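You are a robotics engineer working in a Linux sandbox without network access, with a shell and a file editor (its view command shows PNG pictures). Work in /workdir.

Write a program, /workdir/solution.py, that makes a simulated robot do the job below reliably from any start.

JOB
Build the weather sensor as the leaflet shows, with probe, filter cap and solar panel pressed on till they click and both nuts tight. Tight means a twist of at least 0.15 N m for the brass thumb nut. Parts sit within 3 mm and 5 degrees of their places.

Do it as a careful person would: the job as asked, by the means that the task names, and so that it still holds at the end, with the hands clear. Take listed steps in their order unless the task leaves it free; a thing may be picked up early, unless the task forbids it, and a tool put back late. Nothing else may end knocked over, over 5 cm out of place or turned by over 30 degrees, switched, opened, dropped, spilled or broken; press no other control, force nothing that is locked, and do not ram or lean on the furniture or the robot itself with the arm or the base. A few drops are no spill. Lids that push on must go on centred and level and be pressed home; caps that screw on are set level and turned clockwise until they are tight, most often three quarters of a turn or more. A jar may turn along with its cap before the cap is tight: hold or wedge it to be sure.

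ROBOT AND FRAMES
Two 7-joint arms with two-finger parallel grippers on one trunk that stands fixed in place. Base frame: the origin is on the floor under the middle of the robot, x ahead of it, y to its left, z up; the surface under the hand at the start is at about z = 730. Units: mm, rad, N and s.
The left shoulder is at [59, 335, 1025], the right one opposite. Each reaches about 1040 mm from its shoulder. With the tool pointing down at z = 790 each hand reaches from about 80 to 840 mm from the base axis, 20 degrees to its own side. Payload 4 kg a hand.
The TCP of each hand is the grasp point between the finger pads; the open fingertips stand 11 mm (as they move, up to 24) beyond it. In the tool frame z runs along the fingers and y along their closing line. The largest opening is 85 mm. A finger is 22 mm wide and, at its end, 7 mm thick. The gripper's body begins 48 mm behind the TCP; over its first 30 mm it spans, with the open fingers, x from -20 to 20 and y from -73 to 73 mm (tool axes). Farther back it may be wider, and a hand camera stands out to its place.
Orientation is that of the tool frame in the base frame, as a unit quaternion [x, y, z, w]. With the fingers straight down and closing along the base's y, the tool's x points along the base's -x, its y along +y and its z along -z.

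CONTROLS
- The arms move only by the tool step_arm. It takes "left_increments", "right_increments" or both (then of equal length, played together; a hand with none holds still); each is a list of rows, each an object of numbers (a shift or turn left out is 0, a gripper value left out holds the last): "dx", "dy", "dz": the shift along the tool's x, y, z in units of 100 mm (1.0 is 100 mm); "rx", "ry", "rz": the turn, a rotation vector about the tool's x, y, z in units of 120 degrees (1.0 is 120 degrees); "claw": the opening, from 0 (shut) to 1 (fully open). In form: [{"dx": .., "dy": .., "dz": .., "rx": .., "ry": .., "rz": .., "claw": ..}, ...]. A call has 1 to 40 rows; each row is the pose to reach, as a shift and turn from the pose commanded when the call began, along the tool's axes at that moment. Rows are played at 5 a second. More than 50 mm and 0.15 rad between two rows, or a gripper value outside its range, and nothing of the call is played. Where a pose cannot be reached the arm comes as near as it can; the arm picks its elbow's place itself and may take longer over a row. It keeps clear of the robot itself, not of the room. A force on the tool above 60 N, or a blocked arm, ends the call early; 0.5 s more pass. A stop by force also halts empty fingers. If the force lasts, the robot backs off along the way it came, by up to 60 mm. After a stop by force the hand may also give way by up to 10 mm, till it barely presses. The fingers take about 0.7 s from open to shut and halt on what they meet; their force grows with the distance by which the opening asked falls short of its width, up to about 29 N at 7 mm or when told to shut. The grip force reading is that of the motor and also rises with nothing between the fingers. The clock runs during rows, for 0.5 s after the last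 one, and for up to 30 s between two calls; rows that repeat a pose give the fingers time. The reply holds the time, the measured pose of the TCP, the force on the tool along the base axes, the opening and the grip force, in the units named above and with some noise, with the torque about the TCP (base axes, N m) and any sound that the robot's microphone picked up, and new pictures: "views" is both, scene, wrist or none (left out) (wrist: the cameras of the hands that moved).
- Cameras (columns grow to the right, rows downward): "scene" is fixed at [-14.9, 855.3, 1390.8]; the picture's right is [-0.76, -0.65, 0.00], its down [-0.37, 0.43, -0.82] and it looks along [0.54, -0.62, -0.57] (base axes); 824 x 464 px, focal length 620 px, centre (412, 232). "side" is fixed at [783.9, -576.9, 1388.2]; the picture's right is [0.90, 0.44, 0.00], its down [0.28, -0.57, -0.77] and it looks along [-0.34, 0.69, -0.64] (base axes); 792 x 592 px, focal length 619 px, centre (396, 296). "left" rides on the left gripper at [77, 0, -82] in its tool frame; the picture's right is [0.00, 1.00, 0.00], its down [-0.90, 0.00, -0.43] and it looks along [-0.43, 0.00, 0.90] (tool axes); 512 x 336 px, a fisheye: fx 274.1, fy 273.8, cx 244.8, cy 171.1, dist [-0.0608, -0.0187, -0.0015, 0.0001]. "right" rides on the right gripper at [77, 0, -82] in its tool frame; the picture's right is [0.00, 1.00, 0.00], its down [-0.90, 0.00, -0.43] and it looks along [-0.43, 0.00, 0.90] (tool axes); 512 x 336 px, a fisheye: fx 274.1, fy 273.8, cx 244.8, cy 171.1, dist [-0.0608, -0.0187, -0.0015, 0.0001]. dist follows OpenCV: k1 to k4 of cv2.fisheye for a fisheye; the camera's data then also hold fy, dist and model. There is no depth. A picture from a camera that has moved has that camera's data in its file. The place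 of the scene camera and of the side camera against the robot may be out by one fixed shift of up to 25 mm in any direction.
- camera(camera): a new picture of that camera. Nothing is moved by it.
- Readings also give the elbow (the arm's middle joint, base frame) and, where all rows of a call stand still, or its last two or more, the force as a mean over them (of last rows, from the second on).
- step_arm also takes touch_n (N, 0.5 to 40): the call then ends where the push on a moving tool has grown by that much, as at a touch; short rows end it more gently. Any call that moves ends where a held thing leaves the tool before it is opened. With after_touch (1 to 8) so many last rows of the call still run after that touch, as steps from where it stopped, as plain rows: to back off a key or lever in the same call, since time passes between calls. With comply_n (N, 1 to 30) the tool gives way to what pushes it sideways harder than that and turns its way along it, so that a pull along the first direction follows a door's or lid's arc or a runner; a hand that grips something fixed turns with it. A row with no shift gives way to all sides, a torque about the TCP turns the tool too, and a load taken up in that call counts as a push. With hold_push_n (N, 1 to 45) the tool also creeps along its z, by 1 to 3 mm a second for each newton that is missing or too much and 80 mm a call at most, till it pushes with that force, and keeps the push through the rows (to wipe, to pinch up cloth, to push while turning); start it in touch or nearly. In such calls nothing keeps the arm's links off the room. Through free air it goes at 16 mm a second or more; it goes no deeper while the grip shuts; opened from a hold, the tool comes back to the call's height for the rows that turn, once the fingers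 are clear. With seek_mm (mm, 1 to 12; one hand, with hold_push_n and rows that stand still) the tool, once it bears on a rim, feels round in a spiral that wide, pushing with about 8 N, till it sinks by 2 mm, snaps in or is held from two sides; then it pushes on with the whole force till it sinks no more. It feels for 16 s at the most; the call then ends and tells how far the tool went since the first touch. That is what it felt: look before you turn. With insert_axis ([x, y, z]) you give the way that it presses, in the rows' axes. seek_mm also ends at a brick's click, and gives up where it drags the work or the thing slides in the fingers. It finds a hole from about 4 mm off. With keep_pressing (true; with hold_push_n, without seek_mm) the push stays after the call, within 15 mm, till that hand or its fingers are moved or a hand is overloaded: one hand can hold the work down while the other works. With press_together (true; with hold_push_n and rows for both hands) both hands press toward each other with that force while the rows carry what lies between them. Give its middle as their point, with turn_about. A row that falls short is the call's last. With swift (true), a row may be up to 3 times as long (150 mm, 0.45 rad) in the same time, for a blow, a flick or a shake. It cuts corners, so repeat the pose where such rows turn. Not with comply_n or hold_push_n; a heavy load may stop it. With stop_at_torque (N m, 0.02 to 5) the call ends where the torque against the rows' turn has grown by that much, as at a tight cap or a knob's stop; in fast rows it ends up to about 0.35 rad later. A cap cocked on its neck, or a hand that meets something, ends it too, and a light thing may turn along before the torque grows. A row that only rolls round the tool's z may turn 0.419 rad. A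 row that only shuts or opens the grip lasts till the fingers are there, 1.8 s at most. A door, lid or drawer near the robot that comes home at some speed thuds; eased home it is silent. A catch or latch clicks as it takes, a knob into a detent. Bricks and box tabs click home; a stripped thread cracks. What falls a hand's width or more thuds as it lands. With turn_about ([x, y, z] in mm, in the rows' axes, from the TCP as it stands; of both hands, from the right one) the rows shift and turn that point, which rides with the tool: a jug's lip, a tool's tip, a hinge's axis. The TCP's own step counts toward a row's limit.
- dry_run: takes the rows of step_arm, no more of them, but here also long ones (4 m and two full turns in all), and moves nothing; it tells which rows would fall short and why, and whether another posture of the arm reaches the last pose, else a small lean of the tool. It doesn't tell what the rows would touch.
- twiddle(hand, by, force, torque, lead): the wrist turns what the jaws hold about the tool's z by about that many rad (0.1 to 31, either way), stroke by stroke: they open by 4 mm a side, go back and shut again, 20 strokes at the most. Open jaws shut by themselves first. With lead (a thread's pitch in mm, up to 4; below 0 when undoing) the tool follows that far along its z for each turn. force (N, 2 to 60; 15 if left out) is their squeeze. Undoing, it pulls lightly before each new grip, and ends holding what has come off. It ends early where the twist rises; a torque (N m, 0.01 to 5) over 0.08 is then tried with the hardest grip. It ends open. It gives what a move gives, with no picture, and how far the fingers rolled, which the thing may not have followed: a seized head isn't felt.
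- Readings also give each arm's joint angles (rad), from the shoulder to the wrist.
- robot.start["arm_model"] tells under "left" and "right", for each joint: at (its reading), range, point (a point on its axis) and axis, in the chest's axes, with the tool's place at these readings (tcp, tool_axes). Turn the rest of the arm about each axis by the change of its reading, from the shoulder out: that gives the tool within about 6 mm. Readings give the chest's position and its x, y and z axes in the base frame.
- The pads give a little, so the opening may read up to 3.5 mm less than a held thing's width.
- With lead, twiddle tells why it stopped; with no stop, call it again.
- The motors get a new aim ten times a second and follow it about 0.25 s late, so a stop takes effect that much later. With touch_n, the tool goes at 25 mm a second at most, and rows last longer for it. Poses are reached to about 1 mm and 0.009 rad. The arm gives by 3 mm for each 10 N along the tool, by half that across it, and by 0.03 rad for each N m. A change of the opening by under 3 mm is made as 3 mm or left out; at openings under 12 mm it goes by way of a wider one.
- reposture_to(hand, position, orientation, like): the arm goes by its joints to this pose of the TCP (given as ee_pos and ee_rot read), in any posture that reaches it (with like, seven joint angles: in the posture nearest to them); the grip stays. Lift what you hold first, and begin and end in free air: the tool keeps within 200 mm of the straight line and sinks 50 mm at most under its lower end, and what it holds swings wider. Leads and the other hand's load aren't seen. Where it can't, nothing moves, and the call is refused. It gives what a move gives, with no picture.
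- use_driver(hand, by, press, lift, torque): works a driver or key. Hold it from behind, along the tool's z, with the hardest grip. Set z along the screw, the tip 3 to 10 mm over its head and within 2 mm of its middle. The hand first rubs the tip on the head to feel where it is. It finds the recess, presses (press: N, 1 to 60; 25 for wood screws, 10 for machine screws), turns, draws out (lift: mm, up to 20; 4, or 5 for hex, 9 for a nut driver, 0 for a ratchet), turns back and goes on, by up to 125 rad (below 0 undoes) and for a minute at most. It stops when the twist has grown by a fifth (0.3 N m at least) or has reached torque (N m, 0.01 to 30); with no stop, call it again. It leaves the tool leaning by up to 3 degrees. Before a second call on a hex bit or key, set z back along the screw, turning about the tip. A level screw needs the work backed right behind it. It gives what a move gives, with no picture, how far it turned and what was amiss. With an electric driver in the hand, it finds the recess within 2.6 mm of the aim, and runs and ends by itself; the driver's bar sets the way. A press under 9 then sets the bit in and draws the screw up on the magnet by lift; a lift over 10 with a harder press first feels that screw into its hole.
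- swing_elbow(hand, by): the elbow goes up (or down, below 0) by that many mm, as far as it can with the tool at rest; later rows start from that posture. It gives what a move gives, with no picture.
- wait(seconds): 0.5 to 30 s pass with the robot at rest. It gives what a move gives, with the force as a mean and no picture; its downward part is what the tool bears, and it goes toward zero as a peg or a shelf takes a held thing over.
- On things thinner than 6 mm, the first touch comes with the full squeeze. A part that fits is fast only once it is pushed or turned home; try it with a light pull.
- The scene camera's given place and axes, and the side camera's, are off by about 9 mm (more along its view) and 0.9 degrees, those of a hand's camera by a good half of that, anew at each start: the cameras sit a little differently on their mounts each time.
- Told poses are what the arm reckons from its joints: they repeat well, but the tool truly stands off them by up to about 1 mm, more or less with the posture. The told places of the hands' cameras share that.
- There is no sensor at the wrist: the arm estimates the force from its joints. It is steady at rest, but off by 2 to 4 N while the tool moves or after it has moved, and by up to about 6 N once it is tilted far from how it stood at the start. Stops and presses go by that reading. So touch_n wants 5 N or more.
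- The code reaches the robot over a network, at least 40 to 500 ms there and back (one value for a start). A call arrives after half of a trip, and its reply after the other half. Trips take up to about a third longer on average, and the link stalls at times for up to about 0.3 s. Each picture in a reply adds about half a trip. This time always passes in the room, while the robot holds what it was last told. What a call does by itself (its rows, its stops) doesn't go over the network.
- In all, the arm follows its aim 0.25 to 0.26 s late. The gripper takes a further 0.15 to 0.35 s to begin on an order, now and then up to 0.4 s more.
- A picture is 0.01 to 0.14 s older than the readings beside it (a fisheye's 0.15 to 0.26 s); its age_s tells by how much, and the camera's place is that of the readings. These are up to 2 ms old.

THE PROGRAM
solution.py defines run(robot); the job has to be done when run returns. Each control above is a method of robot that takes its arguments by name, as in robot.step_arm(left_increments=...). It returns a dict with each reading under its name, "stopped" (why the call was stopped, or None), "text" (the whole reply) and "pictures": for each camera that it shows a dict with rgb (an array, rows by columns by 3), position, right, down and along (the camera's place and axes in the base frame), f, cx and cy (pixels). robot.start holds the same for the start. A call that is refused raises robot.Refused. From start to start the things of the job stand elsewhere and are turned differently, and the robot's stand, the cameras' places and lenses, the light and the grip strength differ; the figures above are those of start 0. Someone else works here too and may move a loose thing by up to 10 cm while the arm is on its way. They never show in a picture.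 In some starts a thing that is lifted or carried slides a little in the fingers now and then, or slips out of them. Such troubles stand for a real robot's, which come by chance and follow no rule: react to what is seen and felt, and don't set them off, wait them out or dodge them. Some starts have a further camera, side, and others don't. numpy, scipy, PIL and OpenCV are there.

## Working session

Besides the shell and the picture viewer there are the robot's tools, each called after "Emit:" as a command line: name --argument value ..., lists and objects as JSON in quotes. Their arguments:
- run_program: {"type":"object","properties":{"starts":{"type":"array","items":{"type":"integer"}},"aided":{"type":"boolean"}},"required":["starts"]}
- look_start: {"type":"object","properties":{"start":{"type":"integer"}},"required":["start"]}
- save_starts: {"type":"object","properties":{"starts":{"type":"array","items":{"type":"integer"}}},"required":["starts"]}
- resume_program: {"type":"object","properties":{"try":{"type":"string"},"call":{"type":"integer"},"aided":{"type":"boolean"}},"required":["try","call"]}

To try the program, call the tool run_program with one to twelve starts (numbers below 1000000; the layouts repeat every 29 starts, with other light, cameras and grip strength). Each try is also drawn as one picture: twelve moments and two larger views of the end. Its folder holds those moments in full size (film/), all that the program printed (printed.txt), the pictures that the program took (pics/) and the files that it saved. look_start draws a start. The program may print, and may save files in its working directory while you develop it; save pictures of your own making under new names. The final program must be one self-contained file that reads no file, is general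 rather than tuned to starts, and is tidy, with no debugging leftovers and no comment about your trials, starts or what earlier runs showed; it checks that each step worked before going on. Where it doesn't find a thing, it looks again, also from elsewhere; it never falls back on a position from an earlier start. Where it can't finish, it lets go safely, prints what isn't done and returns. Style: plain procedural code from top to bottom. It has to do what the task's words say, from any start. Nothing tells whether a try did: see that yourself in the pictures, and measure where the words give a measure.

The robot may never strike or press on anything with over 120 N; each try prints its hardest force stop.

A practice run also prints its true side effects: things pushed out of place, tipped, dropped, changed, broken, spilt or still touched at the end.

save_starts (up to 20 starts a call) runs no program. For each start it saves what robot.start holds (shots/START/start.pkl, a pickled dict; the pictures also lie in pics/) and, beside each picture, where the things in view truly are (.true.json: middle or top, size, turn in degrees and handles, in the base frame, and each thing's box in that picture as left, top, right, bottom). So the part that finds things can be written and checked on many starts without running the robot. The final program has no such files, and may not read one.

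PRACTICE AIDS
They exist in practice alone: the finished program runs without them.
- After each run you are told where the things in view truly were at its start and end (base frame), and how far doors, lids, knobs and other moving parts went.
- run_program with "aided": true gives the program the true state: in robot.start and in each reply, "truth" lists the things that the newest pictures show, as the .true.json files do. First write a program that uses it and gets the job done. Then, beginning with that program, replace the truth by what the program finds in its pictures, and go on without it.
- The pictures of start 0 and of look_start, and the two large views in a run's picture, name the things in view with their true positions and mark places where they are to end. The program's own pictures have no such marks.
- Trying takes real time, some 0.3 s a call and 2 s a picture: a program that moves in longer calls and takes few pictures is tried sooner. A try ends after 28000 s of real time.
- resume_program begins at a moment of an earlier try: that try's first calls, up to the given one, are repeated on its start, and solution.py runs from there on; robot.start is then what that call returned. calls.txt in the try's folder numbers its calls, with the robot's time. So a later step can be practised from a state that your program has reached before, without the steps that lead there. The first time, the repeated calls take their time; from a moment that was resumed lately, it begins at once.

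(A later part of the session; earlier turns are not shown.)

```bash
cd /workdir && wc -l src/*.py && cat src/10_geometry.py src/20_models.py
```

```text
   58 src/10_geometry.py
  159 src/20_models.py
  225 src/30_vision.py
  237 src/40_finding.py
  176 src/50_motion.py
  166 src/60_planning.py
  140 src/70_looking.py
  126 src/80_handling.py
  321 src/90_building.py
 1608 total
import contextlib
import functools
import itertools
import math
import re

import cv2
import numpy as np
from numpy.linalg import inv, norm
from scipy.spatial.transform import Rotation

# ---------------------------------------------------------------- geometry
# A pose is a 4 x 4 matrix. Lengths are in mm.

UP = np.array([0.0, 0.0, 1.0])


def frame(at=(0, 0, 0), axes=np.eye(3)):
    pose = np.eye(4)
    pose[:3, :3], pose[:3, 3] = axes, at
    return pose


def shift(x=0.0, y=0.0, z=0.0):
    return frame((x, y, z))


def turn(axis, degrees):
    vector = np.eye(3)["xyz".index(axis)] * math.radians(degrees)
    return frame(axes=cv2.Rodrigues(vector)[0])


def from_step(step):
    """The pose that a shift and a rotation vector (six numbers) stand for."""
    return frame(step[:3], cv2.Rodrigues(np.array(step[3:], float))[0])


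def to_step(pose):
    return np.r_[pose[:3, 3], Rotation.from_matrix(pose[:3, :3]).as_rotvec()]


def carry(pose, points):
    return np.asarray(points) @ pose[:3, :3].T + pose[:3, 3]


def unit(vectors):
    return vectors / (norm(vectors, axis=-1, keepdims=True) + 1e-12)


def angle(a, b):
    """Degrees between two unit vectors."""
    return math.degrees(math.acos(min(1.0, max(-1.0, float(a @ b)))))


def heading(pose):
    return math.degrees(math.atan2(pose[1, 0], pose[0, 0]))


# ---------------------------------------------------------------- shapes
# Every thing is a few boxes and round pieces that stand along its z axis.

TABLE_Z = 730.0
BOARD_Z = TABLE_Z + 10.8
BOARD_SIZE = np.array([320.0, 796.0])
ROD_X = 34.0
ROD_TOP = 106.0
COLOURS = ("dark", "blue", "brass")


def piece(shape, colour, z, size, top_size=None, at=(0, 0), rounded=0, mark=False):
    """A box or a round piece between two heights. A mark is only an outline: a hole's rim or a print."""
    sizes = [np.broadcast_to(s, 2) / 2 for s in (size, size if top_size is None else top_size)]
    return dict(shape=shape, colour=colour, z=np.broadcast_to(z, 2), halves=sizes, at=np.array(at),
                rounded=rounded, mark=mark)


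def rings(solid, count):
    """The corners of a piece's lower and upper outline."""
    around = np.arange(count) * 2 * math.pi / count
    corners = np.c_[np.cos(around), np.sin(around)]
    if solid["shape"] == "box":
        corners = np.array([[1, 1], [-1, 1], [-1, -1], [1, -1]])
    return [np.c_[corners * half + solid["at"], np.full(len(corners), z)]
            for half, z in zip(solid["halves"], solid["z"])]


def dotted(start, end, gap, margin=0.0):
    """Rows of point and direction along a straight edge."""
    length = norm(end - start) - 2 * margin
    count = max(1, round(length / gap))
    along = margin + (np.arange(count) + 0.5) / count * length
    return np.c_[start + along[:, None] * unit(end - start), np.tile(unit(end - start), (count, 1))]


def outside(planes, points):
    """How far each point lies outside the nearest piece; below zero it is inside."""
    return ((planes[..., :3] @ points.T) - planes[..., 3:]).max(axis=1).min(axis=0)


def shape(solids, gap):
    """Edge points, bounding planes and coloured surface points of a list of pieces."""
    edges, marks, planes, skin = [], [np.zeros((0, 6))], [], []
    for solid in solids:
        girth = 2 * math.pi * solid["halves"][0].mean()
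        step = min(gap, girth / 16)
        low, high = rings(solid, round(girth / step))
        lines = marks if solid["mark"] else edges
        for ring in (high,) if solid["mark"] else (low, high):
            if solid["shape"] == "round":
                lines.append(np.c_[ring, unit(np.roll(ring, -1, 0) - np.roll(ring, 1, 0))])
            else:
                lines += [dotted(ring[i - 1], ring[i], step, solid["rounded"] + 0.5) for i in range(4)]
        if solid["mark"]:
            continue
        if solid["shape"] == "box" and not solid["rounded"]:
            edges += [dotted(a, b, step) for a, b in zip(low, high)]
        low, high = rings(solid, 12)
        normals = unit(np.cross(np.roll(low, -1, 0) - low, high - low))
        sides = np.tile(np.c_[normals, (normals * low).sum(1)], (12 // len(low), 1))
        planes.append(np.vstack([sides, [0, 0, -1, -solid["z"][0]], [0, 0, 1, solid["z"][1]]]))
        if solid["colour"]:
            for share in (0.08, 0.5, 0.92):
                ring = low + share * (high - low)
                ring = np.vstack([ring, (ring + np.roll(ring, 1, 0)) / 2]) if len(ring) == 4 else ring
                ring -= 0.15 * (ring - ring.mean(0))
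                skin.append(np.c_[ring, np.full(len(ring), COLOURS.index(solid["colour"]))])
    edges = np.vstack(edges)
    middle = UP * (edges[:, 2].min() + edges[:, 2].max()) / 2
    rounds = [s for s in solids if s["shape"] == "round" and not s["mark"]]
    hull = [dotted(a, b, 5)[:, :3] for s in rounds for a, b in zip(*rings(s, 6))]
    hull = np.vstack([edges[:, :3]] + hull)
    return dict(edges=edges, marks=np.vstack(marks), planes=np.array(planes), skin=np.vstack(skin) if skin else None,
                gap=gap, rounds=rounds, hull=hull, middle=middle, radius=norm(hull - middle, axis=1).max())


def on_both_rods(*args, **kwargs):
    return [piece(*args, at=(x, 0), **kwargs) for x in (-ROD_X, ROD_X)]


SHAPES = {
    "board": shape([piece("box", None, (0, BOARD_Z - TABLE_Z), BOARD_SIZE)], 10),
    "foot": shape([piece("box", None, (0, 8), 116, rounded=10), piece("box", None, (8, 11), 88, rounded=6),
                   piece("box", None, (11, 20), (20.7, 17.5)), piece("box", None, 20, (16.7, 13.5), mark=True)]
                  + on_both_rods("round", None, (11, 30), 12.5) + on_both_rods("round", None, (30, 105), 5), 4),
    "plate": shape([piece("box", None, (0, 2.8), 112, rounded=1), piece("box", None, (2.8, 13.2), 112, 88),
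                    piece("box", None, (13.2, 22.2), (45, 61)), piece("box", None, 22.2, (40, 56), mark=True)]
                   + on_both_rods("round", None, 13.2, 6.6, mark=True), 4),
    "roof": shape([piece("box", None, (0, 2.8), 124, rounded=1), piece("box", None, (2.8, 13.4), 124, 100),
                   piece("box", None, (13.4, 25.4), (22.7, 34.7)), piece("box", None, 25.4, (18.7, 30.7), mark=True)]
                  + on_both_rods("round", None, 13.4, 6.2, mark=True), 4),
    "probe": shape([piece("box", "blue", (0, 10), (16, 13)), piece("round", "blue", (10, 31.5), 15.7),
                    piece("round", "dark", (31.5, 44), 9.6), piece("box", None, 44.2, 3.8, mark=True)], 1.5),
    "cap": shape([piece("round", "brass", (0, 19.5), 16), piece("round", None, 0, 10.4, mark=True)], 1.5),
    "spacer": shape([piece("round", "dark", (0, 18), 12.5)]
                    + [piece("round", None, z, 6.2, mark=True) for z in (0, 18)], 1.5),
    "nut": shape([piece("round", None, (0, 4), 12), piece("round", "brass", (4, 14), 22.8)]
                 + [piece("round", None, z, 5.6, mark=True) for z in (0, 14)], 1.5),
    "panel": shape([piece("box", None, (0, 16), (18, 30)), piece("box", "dark", (16, 22), (40, 70))]
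                   + [piece("box", None, 22, (17.6, 15.7), at=(x, y), mark=True)
                      for x in (-9.4, 9.4) for y in (-25.35, -8.45, 8.45, 25.35)], 4),
}


def fingertip(opening):
    """How far the fingertips stand beyond the TCP."""
    return float(np.interp(opening, [0, 15, 30, 45, 60, 72, 85], [24, 24.1, 23.3, 21.6, 18.9, 15.6, 11]))


def hand_pieces(opening):
    """The gripper in the tool's axes; the last piece is its camera."""
    tip, half = fingertip(opening), opening / 2
    solids = [piece("box", None, (-100, -48), (40, 152)), piece("box", None, (-150, -80), (108, 90), at=(-8, 0)),
              piece("round", None, (-310, -150), 110)]
    for side in (-1, 1):
        solids += [piece("box", None, (tip - 8, tip), (22, 7), at=(0, side * (half + 3.5))),
                   piece("box", None, (tip - 38, tip - 8), (22, 13), at=(0, side * (half + 6.5))),
                   piece("box", None, (-48, tip - 38), (34, 36), at=(0, side * (half + 18)))]
    return solids + [piece("box", None, (-130, -79), (46, 50), at=(82, 0))]


@functools.cache
def hand_shape(opening):
    return shape(hand_pieces(opening), 12)


@functools.cache
def hand_points(opening):
    """Points all over the side of the gripper that faces the work, and over what the fingers sweep as they shut."""
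    points = [hand_shape(opening)["hull"]]
    for solid in hand_pieces(opening) + hand_pieces(max(0, opening - 11))[3:9:3]:
        gap = 3 if solid["z"][1] > -10 else 5.5
        spans = [at + np.linspace(-half, half, math.ceil(2 * half / gap) + 1)
                 for at, half in zip(solid["at"], solid["halves"][1])]
        if solid["shape"] == "box":
            points.append(np.array(list(itertools.product(*spans, solid["z"][1:]))))
    return np.vstack(points)


def moved_planes(pose, planes):
    normals = planes[..., :3] @ pose[:3, :3].T
    return np.concatenate([normals, planes[..., 3:] + normals @ pose[:3, 3:]], axis=-1)


def members(part):
    """A part and those that are built on it (its riders), each with its pose in the base frame."""
    riders = [dict(kind=part["kind"], pose=np.eye(4))] + part.get("riders", [])
    return [dict(kind=rider["kind"], pose=part["pose"] @ rider["pose"]) for rider in riders]


def middle(part):
    return carry(part["pose"], SHAPES[part["kind"]]["middle"])


def turned_over(part):
    return dict(part, pose=part["pose"] @ frame(2 * SHAPES[part["kind"]]["middle"]) @ turn("x", 180))
```

```bash
cd /workdir && cat src/30_vision.py src/40_finding.py
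```

```text
# ---------------------------------------------------------------- fitting shapes to pictures


def ramp(values, low, high):
    return np.clip((values - low) / (high - low), 0, 1)


def colour_maps(soft):
    """For each pixel, how much it looks like each of COLOURS, whatever the camera's cast and brightness."""
    pixels = soft[:200:3, 70:440:3].reshape(-1, 3)
    level = np.median(pixels.max(1))
    greys = pixels[(pixels.min(1) > 0.72 * pixels.max(1)) & (pixels.max(1) > 0.6 * level) & (pixels.max(1) < 250)]
    if len(greys) > 100:
        cast = np.median(greys / greys.mean(1, keepdims=True), axis=0)
        soft, level = soft / cast, (level + np.median(greys)) / 2
    red, green, blue = soft.transpose(2, 0, 1)
    total, value = soft.sum(2) + 25, soft.max(2)
    warm, teal = (red - blue) / total, (green - (red + blue) / 2) / total
    dark = ramp(value / level, 0.8, 0.55) * ramp((green - red) / total, 0.085, 0.05) * ramp(warm, 0.13, 0.07)
    sky = ramp(warm, -0.08, -0.15) * ramp(teal, 0.045, 0.02) * ramp((green - red) / total, 0.015, 0.04)
    return np.dstack([dark, sky, ramp(warm, 0.08, 0.16)]).astype(np.float32)


def make_view(hand, picture, tool, opening):
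    soft = cv2.GaussianBlur(picture["rgb"].astype(np.float32), (0, 0), 0.7)
    return dict(hand=hand, lens=picture, tool=tool, opening=round(opening), soft=soft, colours=colour_maps(soft),
                load=None)


def camera(job, view):
    return view["tool"] @ job["mount"][view["hand"]]


def project(view, points):
    """Pixels of points that are given in the axes of a hand's fisheye camera."""
    lens = view["lens"]
    across = np.hypot(points[..., 0], points[..., 1]) + 1e-9
    theta = np.arctan2(across, points[..., 2])
    scale = theta * np.polyval([*lens["dist"][::-1], 1], np.minimum(theta, 1.3) ** 2) / across
    return points[..., :2] * scale[..., None] * [lens["f"], lens["fy"]] + [lens["cx"], lens["cy"]]


def in_picture(view, pixels):
    lens, size = view["lens"], np.array(view["soft"].shape[1::-1])
    in_circle = norm(pixels - [lens["cx"], lens["cy"]], axis=-1) < 0.94 * lens["f"]
    return in_circle & (pixels > 3).all(-1) & (pixels < size - 4).all(-1)


def read(image, pixels, method=cv2.INTER_LINEAR):
    return cv2.remap(image, pixels.astype(np.float32), None, method, borderMode=cv2.BORDER_REPLICATE)


def hidden(planes, eye, points):
    """Whether the line from the eye to each point passes through one of the pieces."""
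    at_eye = (planes[..., :3] @ eye - planes[..., 3] + 0.15)[..., None]
    at_point = planes[..., :3] @ points.T - planes[..., 3:] + 0.15
    crossing = at_eye / (at_eye - at_point + 1e-12)
    enters = np.where(at_eye > 0, np.where(at_point > 0, 2, crossing), 0).max(1)
    leaves = np.where((at_eye <= 0) & (at_point > 0), crossing, 1).min(1)
    return (enters < leaves).any(0)


def in_sight(job, view, points, parts):
    """Whether each point is in the picture and neither the hand, its load nor one of parts covers it."""
    lens_pose = camera(job, view)
    eye, centre = lens_pose[:3, 3], points.mean(0)
    spread = norm(points - centre, axis=1).max()
    planes = [moved_planes(view["tool"], hand_shape(view["opening"])["planes"][:-1]) + [0, 0, 0, 1.0]]
    for part in parts + ([view["load"]] if view["load"] else []):
        off_line = norm(np.cross(middle(part) - eye, unit(centre - eye)))
        if off_line < spread + SHAPES[part["kind"]]["radius"]:
            planes.append(moved_planes(part["pose"], SHAPES[part["kind"]]["planes"]))
    return in_picture(view, project(view, carry(inv(lens_pose), points))) & ~hidden(np.vstack(planes), eye, points)


def visible_edges(job, view, part, others):
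    """The edge points of a part and of what is built on it, in its own axes, that a view should show."""
    form = SHAPES[part["kind"]]
    eye = carry(inv(part["pose"]), camera(job, view)[:3, 3])
    edges = [form["edges"], form["marks"][abs(unit(eye - form["marks"][:, :3])[:, 2]) > 0.3]]
    for solid in form["rounds"]:
        toward, radius = eye[:2] - solid["at"], solid["halves"][0][0]
        for side in (-1, 1) if norm(toward) > 2 * radius else ():
            around = math.atan2(toward[1], toward[0]) + side * math.acos(radius / norm(toward))
            at = solid["at"] + radius * np.array([math.cos(around), math.sin(around)])
            foreshortened = min(form["gap"], radius) * norm(eye - solid["z"][1] * UP) / norm(toward)
            edges.append(dotted(np.r_[at, solid["z"][0]], np.r_[at, solid["z"][1]], foreshortened))
    edges, group = np.vstack(edges), members(part)
    edges = [edges[in_sight(job, view, carry(part["pose"], edges[:, :3]), others + group)]]
    for rider, member in zip(part.get("riders", []), group[1:]):
        more = visible_edges(job, view, member, others + [other for other in group if other is not member])
        edges.append(np.c_[carry(rider["pose"], more[:, :3]), more[:, 3:] @ rider["pose"][:3, :3].T])
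    return np.vstack(edges)


def edge_pixels(view, to_camera, edges):
    """For each edge point: its pixel, and the edge's direction and normal in the picture."""
    pixels = project(view, carry(to_camera, edges[:, :3]))
    along = unit(project(view, carry(to_camera, edges[:, :3] + 0.1 * edges[:, 3:])) - pixels)
    return pixels, along, along[:, ::-1] * [1, -1]


def find_edges(view, to_camera, edges, reach):
    """For each edge point: its pixel, its normal, how far along that the picture has an edge, and how clearly."""
    pixels, along, normals = edge_pixels(view, to_camera, edges)
    offsets = np.arange(-reach - 1, reach + 1.01, 0.5)
    lines = pixels[:, None] + offsets[:, None] * normals[:, None]
    before, centre, after = (read(view["soft"], lines + k * along[:, None], cv2.INTER_CUBIC) for k in (-1, 0, 1))
    profile = (before + centre + after) / 3
    slope = norm(profile[:, 2:] - profile[:, :-2], axis=2)
    left, peak, right = slope[:, :-2], slope[:, 1:-1], slope[:, 2:]
    square_on = peak ** 2 / (peak ** 2 + norm(after - before, axis=2)[:, 2:-2] ** 2 + 1e-6)
    clarity = square_on * peak ** 2 / (peak ** 2 + 8 ** 2) * (peak >= left) * (peak > right)
    offsets = offsets[2:-2]
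    best = np.arange(len(edges)), (clarity * peak ** 0.25 * np.exp(-0.5 * (offsets / reach) ** 2)).argmax(1)
    fraction = np.clip((left - right)[best] / ((left - 2 * peak + right)[best] - 1e-6), -1, 1)
    return pixels, normals, offsets[best[1]] + fraction / 4, clarity[best]


def edge_equations(job, view, part, edges, reach):
    """Weighted equations (slopes, misses) for the small step of a part that lays its edges on the picture's."""
    to_camera = inv(camera(job, view)) @ part["pose"]
    pixels, normals, misses, clarity = find_edges(view, to_camera, edges, reach)
    points = edges[:, :3]
    motions = np.stack([np.broadcast_to(a, points.shape) for a in np.eye(3)] + [np.cross(a, points) for a in np.eye(3)])
    slopes = ((project(view, carry(to_camera, points + 1e-4 * motions)) - pixels) * normals).sum(2).T / 1e-4
    weight = np.sqrt(clarity) / (1 + (3 * misses / reach) ** 2) / 0.5
    return slopes * weight[:, None], misses * weight


def adjoint(pose):
    """Turns a small step in a pose's own axes into the same step in the axes that the pose is given in."""
    axes = pose[:3, :3]
    return np.block([[axes, np.cross(pose[:3, 3], axes.T).T], [np.zeros((3, 3)), axes]])


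def fit(job, views, part, others, freedom, reaches=(6, 4, 3, 2, 2), axes=np.eye(3)):
    """Refine a part's pose. Freedom is how far it may be off, along and about the axes (the base's, by default)."""
    part = dict(part)
    pivot = frame(middle(part), axes)
    local, step = inv(pivot) @ part["pose"], np.zeros(6)
    for count, reach in enumerate(reaches):
        if count % 3 == 0:
            sights = [(view, visible_edges(job, view, part, others)) for view in views]
        normal, pull = np.diag(1 / np.square(freedom)), -step / np.square(freedom)
        for view, edges in sights:
            if len(edges):
                slopes, misses = edge_equations(job, view, part, edges, reach)
                slopes = slopes @ adjoint(inv(local))
                normal, pull = normal + slopes.T @ slopes, pull + slopes.T @ misses
        step = step + np.linalg.solve(normal, pull)
        part["pose"] = pivot @ from_step(step) @ local
    return part


def support(job, views, part, others):
    """The share, from 0 to 1, of a part's edges that the views show where its pose puts them."""
    found = []
    for view in views:
        edges = visible_edges(job, view, part, others)
        if len(edges):
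            _, _, misses, clarity = find_edges(view, inv(camera(job, view)) @ part["pose"], edges, 1.5)
            found.extend(clarity * np.exp(-0.5 * (misses / 0.8) ** 2))
    return sum(found) / max(len(found), 20)


def best_fit(job, views, part, others, freedom, offsets, axes=np.eye(3)):
    """The best of the fits that begin at some offsets (along and about the axes) from a part's pose, with a score."""
    pivot, tries = frame(middle(part), axes), []
    for offset in offsets:
        guess = dict(part, pose=pivot @ offset @ inv(pivot) @ part["pose"])
        fitted = fit(job, views, guess, others, freedom, (4, 3, 2, 2), axes)
        tries.append(dict(fitted, score=support(job, views, fitted, others)))
    return max(tries, key=lambda tried: tried["score"])


def plug_contrast(job, views, probe, others):
    """How strongly the views show those edges of the probe that tell how it is turned."""
    steps = [0.0]
    for view in views:
        edges = visible_edges(job, view, probe, others)
        edges = edges[(edges[:, 2] < 9.9) | (edges[:, 2] > 44.1)]
        if len(edges):
            pixels, along, normals = edge_pixels(view, inv(camera(job, view)) @ probe["pose"], edges)
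            sides = read(view["soft"], pixels + np.array([normals, along, -normals, -along]) / 2, cv2.INTER_CUBIC)
            steps.extend(np.subtract(*norm(sides[:2] - sides[2:], axis=2)))
    return np.mean(steps)


def best_spin(job, views, probe, others, freedom, axes=np.eye(3)):
    """The probe, spun about its axis so that its plug matches the views."""
    tries = [fit(job, views, dict(probe, pose=probe["pose"] @ turn("z", spin)), others, freedom, (3, 2, 1.5), axes)
             for spin in range(-84, 96, 12)]
    return max(tries, key=lambda tried: plug_contrast(job, views, tried, others))


def calibrate(job, views, parts, reaches):
    """Adjust how the cameras sit on the hands, together with the parts' poses, till all views agree."""
    hands = list(HANDS)
    freedom = np.concatenate([[5, 5, 5, 0.02, 0.02, 0.02]] * 2 + [[20, 20, 3, 0.05, 0.05, 0.2]] * len(parts))
    for reach in reaches:
        normal, pull = np.diag(1 / freedom ** 2), np.zeros(len(freedom))
        for index, part in enumerate(parts):
            own = np.arange(6) + 12 + 6 * index
            if part["kind"] in ("board", "foot"):
                lifted = part["pose"][2, 3] - (TABLE_Z if part["kind"] == "board" else BOARD_Z)
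                stiffness = 1 / np.square([0.05, 0.0005, 0.0005])
                normal[own[2:5], own[2:5]] += stiffness
                pull[own[2:5]] -= stiffness * [lifted, part["pose"][2, 1], -part["pose"][2, 0]]
            for view in views:
                edges = visible_edges(job, view, part, [other for other in parts if other is not part])
                edges = edges[norm(carry(part["pose"], edges[:, :3]) - camera(job, view)[:3, 3], axis=1) < 450]
                if len(edges):
                    slopes, misses = edge_equations(job, view, part, edges, reach)
                    slopes = np.c_[-slopes @ adjoint(inv(part["pose"]) @ camera(job, view)), slopes]
                    both = np.r_[np.arange(6) + 6 * hands.index(view["hand"]), own]
                    normal[np.ix_(both, both)] += slopes.T @ slopes
                    pull[both] += slopes.T @ misses
        steps = np.linalg.solve(normal, pull).reshape(-1, 6)
        for hand, step in zip(hands, steps):
            job["mount"][hand] = job["mount"][hand] @ from_step(step)
        for part, step in zip(parts, steps[2:]):
            part["pose"] = part["pose"] @ from_step(step)


# ---------------------------------------------------------------- finding the parts

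PITCH = 2.0
SQUARES = ("foot", "roof", "plate")
LOOSE = [6, 6, 3, 0.3, 0.3, 0.3]
STANDING = [10, 10, 0.05, 0.0005, 0.0005, 0.3]
SURE, DOUBTFUL = 0.5, 0.3
# Parts with faint edges count as seen with less support than the others.
FAINT = {"probe": 0.22, "panel": 0.22}
NEARBY = [shift(x, y) @ turn("z", yaw) for yaw in (0, -3, 3) for x, y in ((0, 0), (-3, -3), (-3, 3), (3, -3), (3, 3))]
# The width of the spot of colour that gives a small part away, and the heights over the board to seek it at.
SPOTS = {"panel": (36, (3, 20)), "nut": (20, (1, 11)), "cap": (16, (1, 11)), "probe": (10, (1, 8, 27, 38)),
         "spacer": (12, (1, 11))}


def grid(centre, size, pitch=PITCH):
    spans = [c + np.arange(-s / 2, s / 2, pitch) for c, s in zip(centre[:2], np.broadcast_to(size, 2))]
    return np.dstack(np.meshgrid(*spans, [centre[2]], indexing="ij"))


def ground(parts, points):
    """The height of the highest surface, of the table or of one of the parts, at each point's x and y."""
    flat = points.reshape(-1, 3)[:, :2]
    heights = np.full(len(flat), TABLE_Z)
    for part in parts:
        near = norm(flat - middle(part)[:2], axis=1) < SHAPES[part["kind"]]["radius"] + 5
        planes = moved_planes(part["pose"], SHAPES[part["kind"]]["planes"]) + [0, 0, 1e-9, 0]
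        crossing = (planes[..., 3:] - planes[..., :2] @ flat[near].T) / planes[..., 2:3]
        top = np.where(planes[..., 2:3] > 0, crossing, np.inf).min(1)
        bottom = np.where(planes[..., 2:3] < 0, crossing, -np.inf).max(1)
        heights[near] = np.maximum(heights[near], np.where(top > bottom, top, 0).max(0))
    return heights.reshape(points.shape[:-1])


def clearance(parts, points):
    """How far each point is from the nearest of the parts; the board doesn't count."""
    gaps = np.full(len(points), 40.0)
    for part in parts:
        form = SHAPES[part["kind"]]
        near = (norm(points - middle(part), axis=1) < form["radius"] + 40) & (part["kind"] != "board")
        gaps[near] = np.minimum(gaps[near], outside(moved_planes(part["pose"], form["planes"]), points[near]))
    return gaps


def colours_at(view, pixels):
    return read(view["colours"], pixels)


def edges_at(view, pixels):
    """Cosine and sine of twice an edge's direction, scaled by how clear the edge is."""
    by_x, by_y = np.gradient(read(view["soft"], pixels), axis=(0, 1))
    faint = 7 * norm(np.gradient(pixels, axis=0), axis=2, keepdims=True)
    strength = (by_x ** 2 + by_y ** 2).sum(2, keepdims=True)
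    return np.dstack([(by_y ** 2 - by_x ** 2).sum(2), -2 * (by_x * by_y).sum(2)]) / (strength + faint ** 2)


def overhead(job, views, area, parts, reader):
    """Blend what reader takes from each view into a map of a level area; near views count most."""
    coarse = area[2::5, 2::5]
    total, weights = 0, 0.02
    for view in views:
        seen = in_sight(job, view, coarse.reshape(-1, 3), parts).reshape(coarse.shape[:2])
        seen = cv2.resize(cv2.erode(seen.astype(np.float32), None), area.shape[1::-1])
        local = carry(inv(camera(job, view)), area).astype(np.float32)
        weight = (seen * (250 / norm(local, axis=2)) ** 4)[..., None]
        total, weights = total + weight * reader(view, project(view, local)), weights + weight
    return total / weights


def peaks(scores, apart, count):
    """Indices (layer, row, column) of the highest scores that lie some mm apart."""
    best = scores.max(0)
    rows, columns = np.indices(best.shape)
    for _ in range(count):
        row, column = np.unravel_index(best.argmax(), best.shape)
        yield scores[:, row, column].argmax(), row, column
        best = np.where(np.hypot(rows - row, columns - column) * PITCH < apart, -1, best)


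def find_board(job, views):
    area = grid((650, 50, BOARD_Z), (900, 1700))
    blue = overhead(job, views, area, [], colours_at)[..., COLOURS.index("blue")]
    scores = cv2.blur(np.minimum(blue, 0.3), (BOARD_SIZE[::-1] / PITCH).astype(int))
    _, row, column = next(peaks(cv2.GaussianBlur(scores, (0, 0), 4)[None], 0, 1))
    return dict(kind="board", pose=shift(*area[row, column, :2], TABLE_Z))


def nearest_views(job, views, point, others, count=4):
    around = point + 8 * np.vstack([np.eye(3), -np.eye(3)[:2]])
    showing = [view for view in views if in_sight(job, view, around, others).mean() > 0.5]
    return sorted(showing, key=lambda view: norm(camera(job, view)[:3, 3] - point))[:count]


def square_guesses(job, views, kind, area, others):
    """Groups of poses, one group for each place where the pictures show the outline of a square part."""
    edge_map = cv2.GaussianBlur(overhead(job, views, area + UP, others, edges_at), (0, 0), 1.5)
    outline = SHAPES[kind]["edges"][SHAPES[kind]["edges"][:, 2] == 0]
    yaws, scores = range(0, 90, 5), []
    for yaw in yaws:
        cells = (carry(turn("z", yaw), outline[:, :3]) / PITCH).round().astype(int) + 45
        x, y, _ = carry(turn("z", yaw), outline[:, 3:]).T
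        kernels = np.zeros((2, 91, 91))
        kernels[:, cells[:, 0], cells[:, 1]] = x * x - y * y, 2 * x * y
        scores.append(sum(cv2.filter2D(edge_map[..., i], -1, kernels[i], borderType=0) for i in (0, 1)))
    for layer, row, column in peaks(np.array(scores), 50, 7):
        yield [frame(area[row, column]) @ turn("z", yaws[layer] + quarter) for quarter in (0, 90)]


@functools.cache
def attitudes(kind):
    """The ways that a small part may stand, lean or lie."""
    spins = (0, 90) if kind in ("probe", "panel") else (0,)
    tilts = {"panel": (0, 25, 50, 90, 180), "probe": (0, 70, 90, 110), "spacer": (0, 30, 60, 90),
             "cap": (0, 30, 60, 90, 120, 180), "nut": (0, 25, 50, 90, 130, 155, 180)}[kind]
    step = 10 if kind == "panel" else 20
    return [[turn("z", yaw) @ turn("y", tilt) @ turn("z", spin) @ frame(-SHAPES[kind]["middle"])
             for yaw in range(0, 360 if tilt % 180 else spins[-1] + 1, step) for spin in spins] for tilt in tilts]


def resting_guesses(job, views, kind, at, others):
    """The poses, resting on what lies near a spot, in which a small part's edges best match the pictures'."""
    form = SHAPES[kind]
    area = grid(at, 160, 1.0)
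    heights = cv2.erode(ground(others, area).astype(np.float32), None, iterations=2)
    blur = max(1.0, form["radius"] / 18)
    maps = [cv2.GaussianBlur(edges_at(view, project(view, carry(inv(camera(job, view)), area))), (0, 0), blur)
            for view in views]
    places = grid(at, 44 if kind in ("probe", "panel") else 20, 2 * blur).reshape(-1, 3)
    guesses = []
    for turns in attitudes(kind):
        tried = []
        for pose in turns:
            hull = carry(pose, form["hull"][::3])
            under = read(heights, (places[:, None] + hull - area[0, 0])[..., 1::-1]) - hull[:, 2]
            places[:, 2] = under.max(1)
            matches, count = 0, 20
            for view, edge_map in zip(views, maps):
                eye = camera(job, view)[:3, 3]
                edges = visible_edges(job, view, dict(kind=kind, pose=frame(at) @ pose), [])[::2]
                if len(edges):
                    rays = places[:, None] + carry(pose, edges[:, :3]) - eye
                    cells = eye + rays * (at[2] - eye[2]) / rays[..., 2:] - area[0, 0]
                    along = edges[:, 3:] @ pose[:3, :3].T
                    x, y, _ = unit(along - along[:, 2:] * (at - eye) / (at - eye)[2]).T
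                    matches += (read(edge_map, cells[..., 1::-1]) * np.c_[x * x - y * y, 2 * x * y]).sum((1, 2))
                    count += len(edges)
            tried.append((np.max(matches) / count, frame(places[np.argmax(matches)]) @ pose))
        guesses += sorted(tried, key=lambda guess: -guess[0])[:2]
    return [pose for _, pose in sorted(guesses, key=lambda guess: -guess[0])[:5]]


def spot_guesses(job, views, kind, area, others):
    """Groups of poses, one group for each spot that has the size and the colour of a small part."""
    width, heights = SPOTS[kind]
    bare_board = cv2.erode((abs(ground(others, area) - BOARD_Z) < 1).astype(np.float32), None, iterations=4)
    scores = []
    for height in heights:
        dark, blue, brass = overhead(job, views, area + height * UP, others, colours_at).transpose(2, 0, 1)
        patch = brass if kind in ("nut", "cap") else np.maximum(dark, bare_board * (1 + dark - blue - brass) / 2)
        if kind == "probe" and height < 5:
            patch = blue
        inner, outer = (cv2.GaussianBlur(patch ** 2, (0, 0), width * share / PITCH) for share in (0.25, 0.9))
        scores.append(inner - 1.2 * outer)
    for layer, row, column in peaks(np.array(scores), width + 4, 5 + 180 // width):
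        at = area[row, column] + heights[layer] * UP
        near = nearest_views(job, views, at, others, 3)
        if near and scores[layer][row, column] > 0.06 and clearance(others, at[None])[0] > 3:
            yield resting_guesses(job, near, kind, at, others)


def hue(job, views, part, others):
    """The share of a part's surface that has its colour, in the view where it glints least."""
    skin = SHAPES[part["kind"]]["skin"]
    if skin is None:
        return 1.0
    points, shares = carry(part["pose"], skin[:, :3]), []
    for view in views:
        colours = colours_at(view, project(view, carry(inv(camera(job, view)), points))[None])[0]
        seen = colours[np.arange(len(skin)), skin[:, 3].astype(int)][in_sight(job, view, points, others)]
        shares.append(seen.sum() / max(len(seen), len(skin) / 2))
    return max(shares, default=0.0)


def score(job, views, part, others):
    faint = 1.2 if part["kind"] in ("probe", "panel") else 1
    return faint * support(job, views, part, others) * ramp(hue(job, views, part, others), 0.2, 0.7)


def dark_end_open(job, views, cap, others):
    """The cap as it is, or turned over, whichever has the dark end as the open one."""
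    vote = 0
    for view, (end, sign) in itertools.product(views, ((cap, 1), (turned_over(cap), -1))):
        points = carry(end["pose"], [(x, y, -0.3) for x in (-3.5, 0, 3.5) for y in (-3.5, 0, 3.5)])
        facing = max(0, -0.2 - end["pose"][:3, 2] @ unit(camera(job, view)[:3, 3] - points[4]))
        dark, _, brass = colours_at(view, project(view, carry(inv(camera(job, view)), points))[None])[0].T
        vote += sign * facing * (2 * dark - brass)[in_sight(job, view, points, others)].sum()
    return cap if vote >= 0 else turned_over(cap)


def settle(job, views, part, others):
    """Fit a part freely; if it seems to stand flat, fit it so. The result has a score."""
    part = fit(job, views, part, others, LOOSE, (6, 4, 3, 2, 2) if part["kind"] in SQUARES else (3, 3, 2, 2, 1.5))
    if part["kind"] == "cap":
        part = dark_end_open(job, views, part, others)
    hull = carry(part["pose"], SHAPES[part["kind"]]["hull"])
    gaps = hull[:, 2] - ground(others, hull)
    footprint = cv2.convexHull(hull[gaps < max(2.5, gaps.min() + 0.1), :2].astype(np.float32))
    at_rest = cv2.pointPolygonTest(footprint, middle(part)[:2], True) > -2 and hull[:, 2].min() > TABLE_Z - 3
    part["score"] = score(job, views, part, others) * (1 if at_rest or part["kind"] in SQUARES else 0.75)
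    over = turn("x", 0 if part["pose"][2, 2] > 0 else 180)
    centre = SHAPES[part["kind"]]["middle"]
    level = min((TABLE_Z, BOARD_Z, ground(others, middle(part))), key=lambda z: abs(z + centre[2] - middle(part)[2]))
    if abs(part["pose"][2, 2]) > 0.93 and abs(level + centre[2] - middle(part)[2]) < 5:
        flat = shift(*middle(part)[:2], level + centre[2]) @ turn("z", heading(part["pose"])) @ over @ frame(-centre)
        flat = fit(job, views, dict(part, pose=flat), others, STANDING, (3, 2, 1.5))
        flat["score"] = 1.1 * score(job, views, flat, others)
        part = max(part, flat, key=lambda fitted: fitted["score"])
    return part


def find(job, views, wanted, area, others):
    """Parts of the wanted kinds and counts, as far as the views show them in a level area."""
    found = []
    for kind, count in wanted.items():
        known = others + found
        best = []
        for poses in (square_guesses if kind in SQUARES else spot_guesses)(job, views, kind, area, known):
            near = nearest_views(job, views, poses[0][:3, 3] + 12 * UP, known)
            part = max((settle(job, near, dict(kind=kind, pose=pose), known) for pose in poses), key=lambda p: p["score"])
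            best = sorted(best + [part], key=lambda p: -p["score"])
            best = [p for i, p in enumerate(best) if clearance(known + best[:i], middle(p)[None])[0] > 3]
            if sum(p["score"] > SURE for p in best) >= count:
                break
        found += [part for part in best[:count] if part["score"] > DOUBTFUL]
    return found
```

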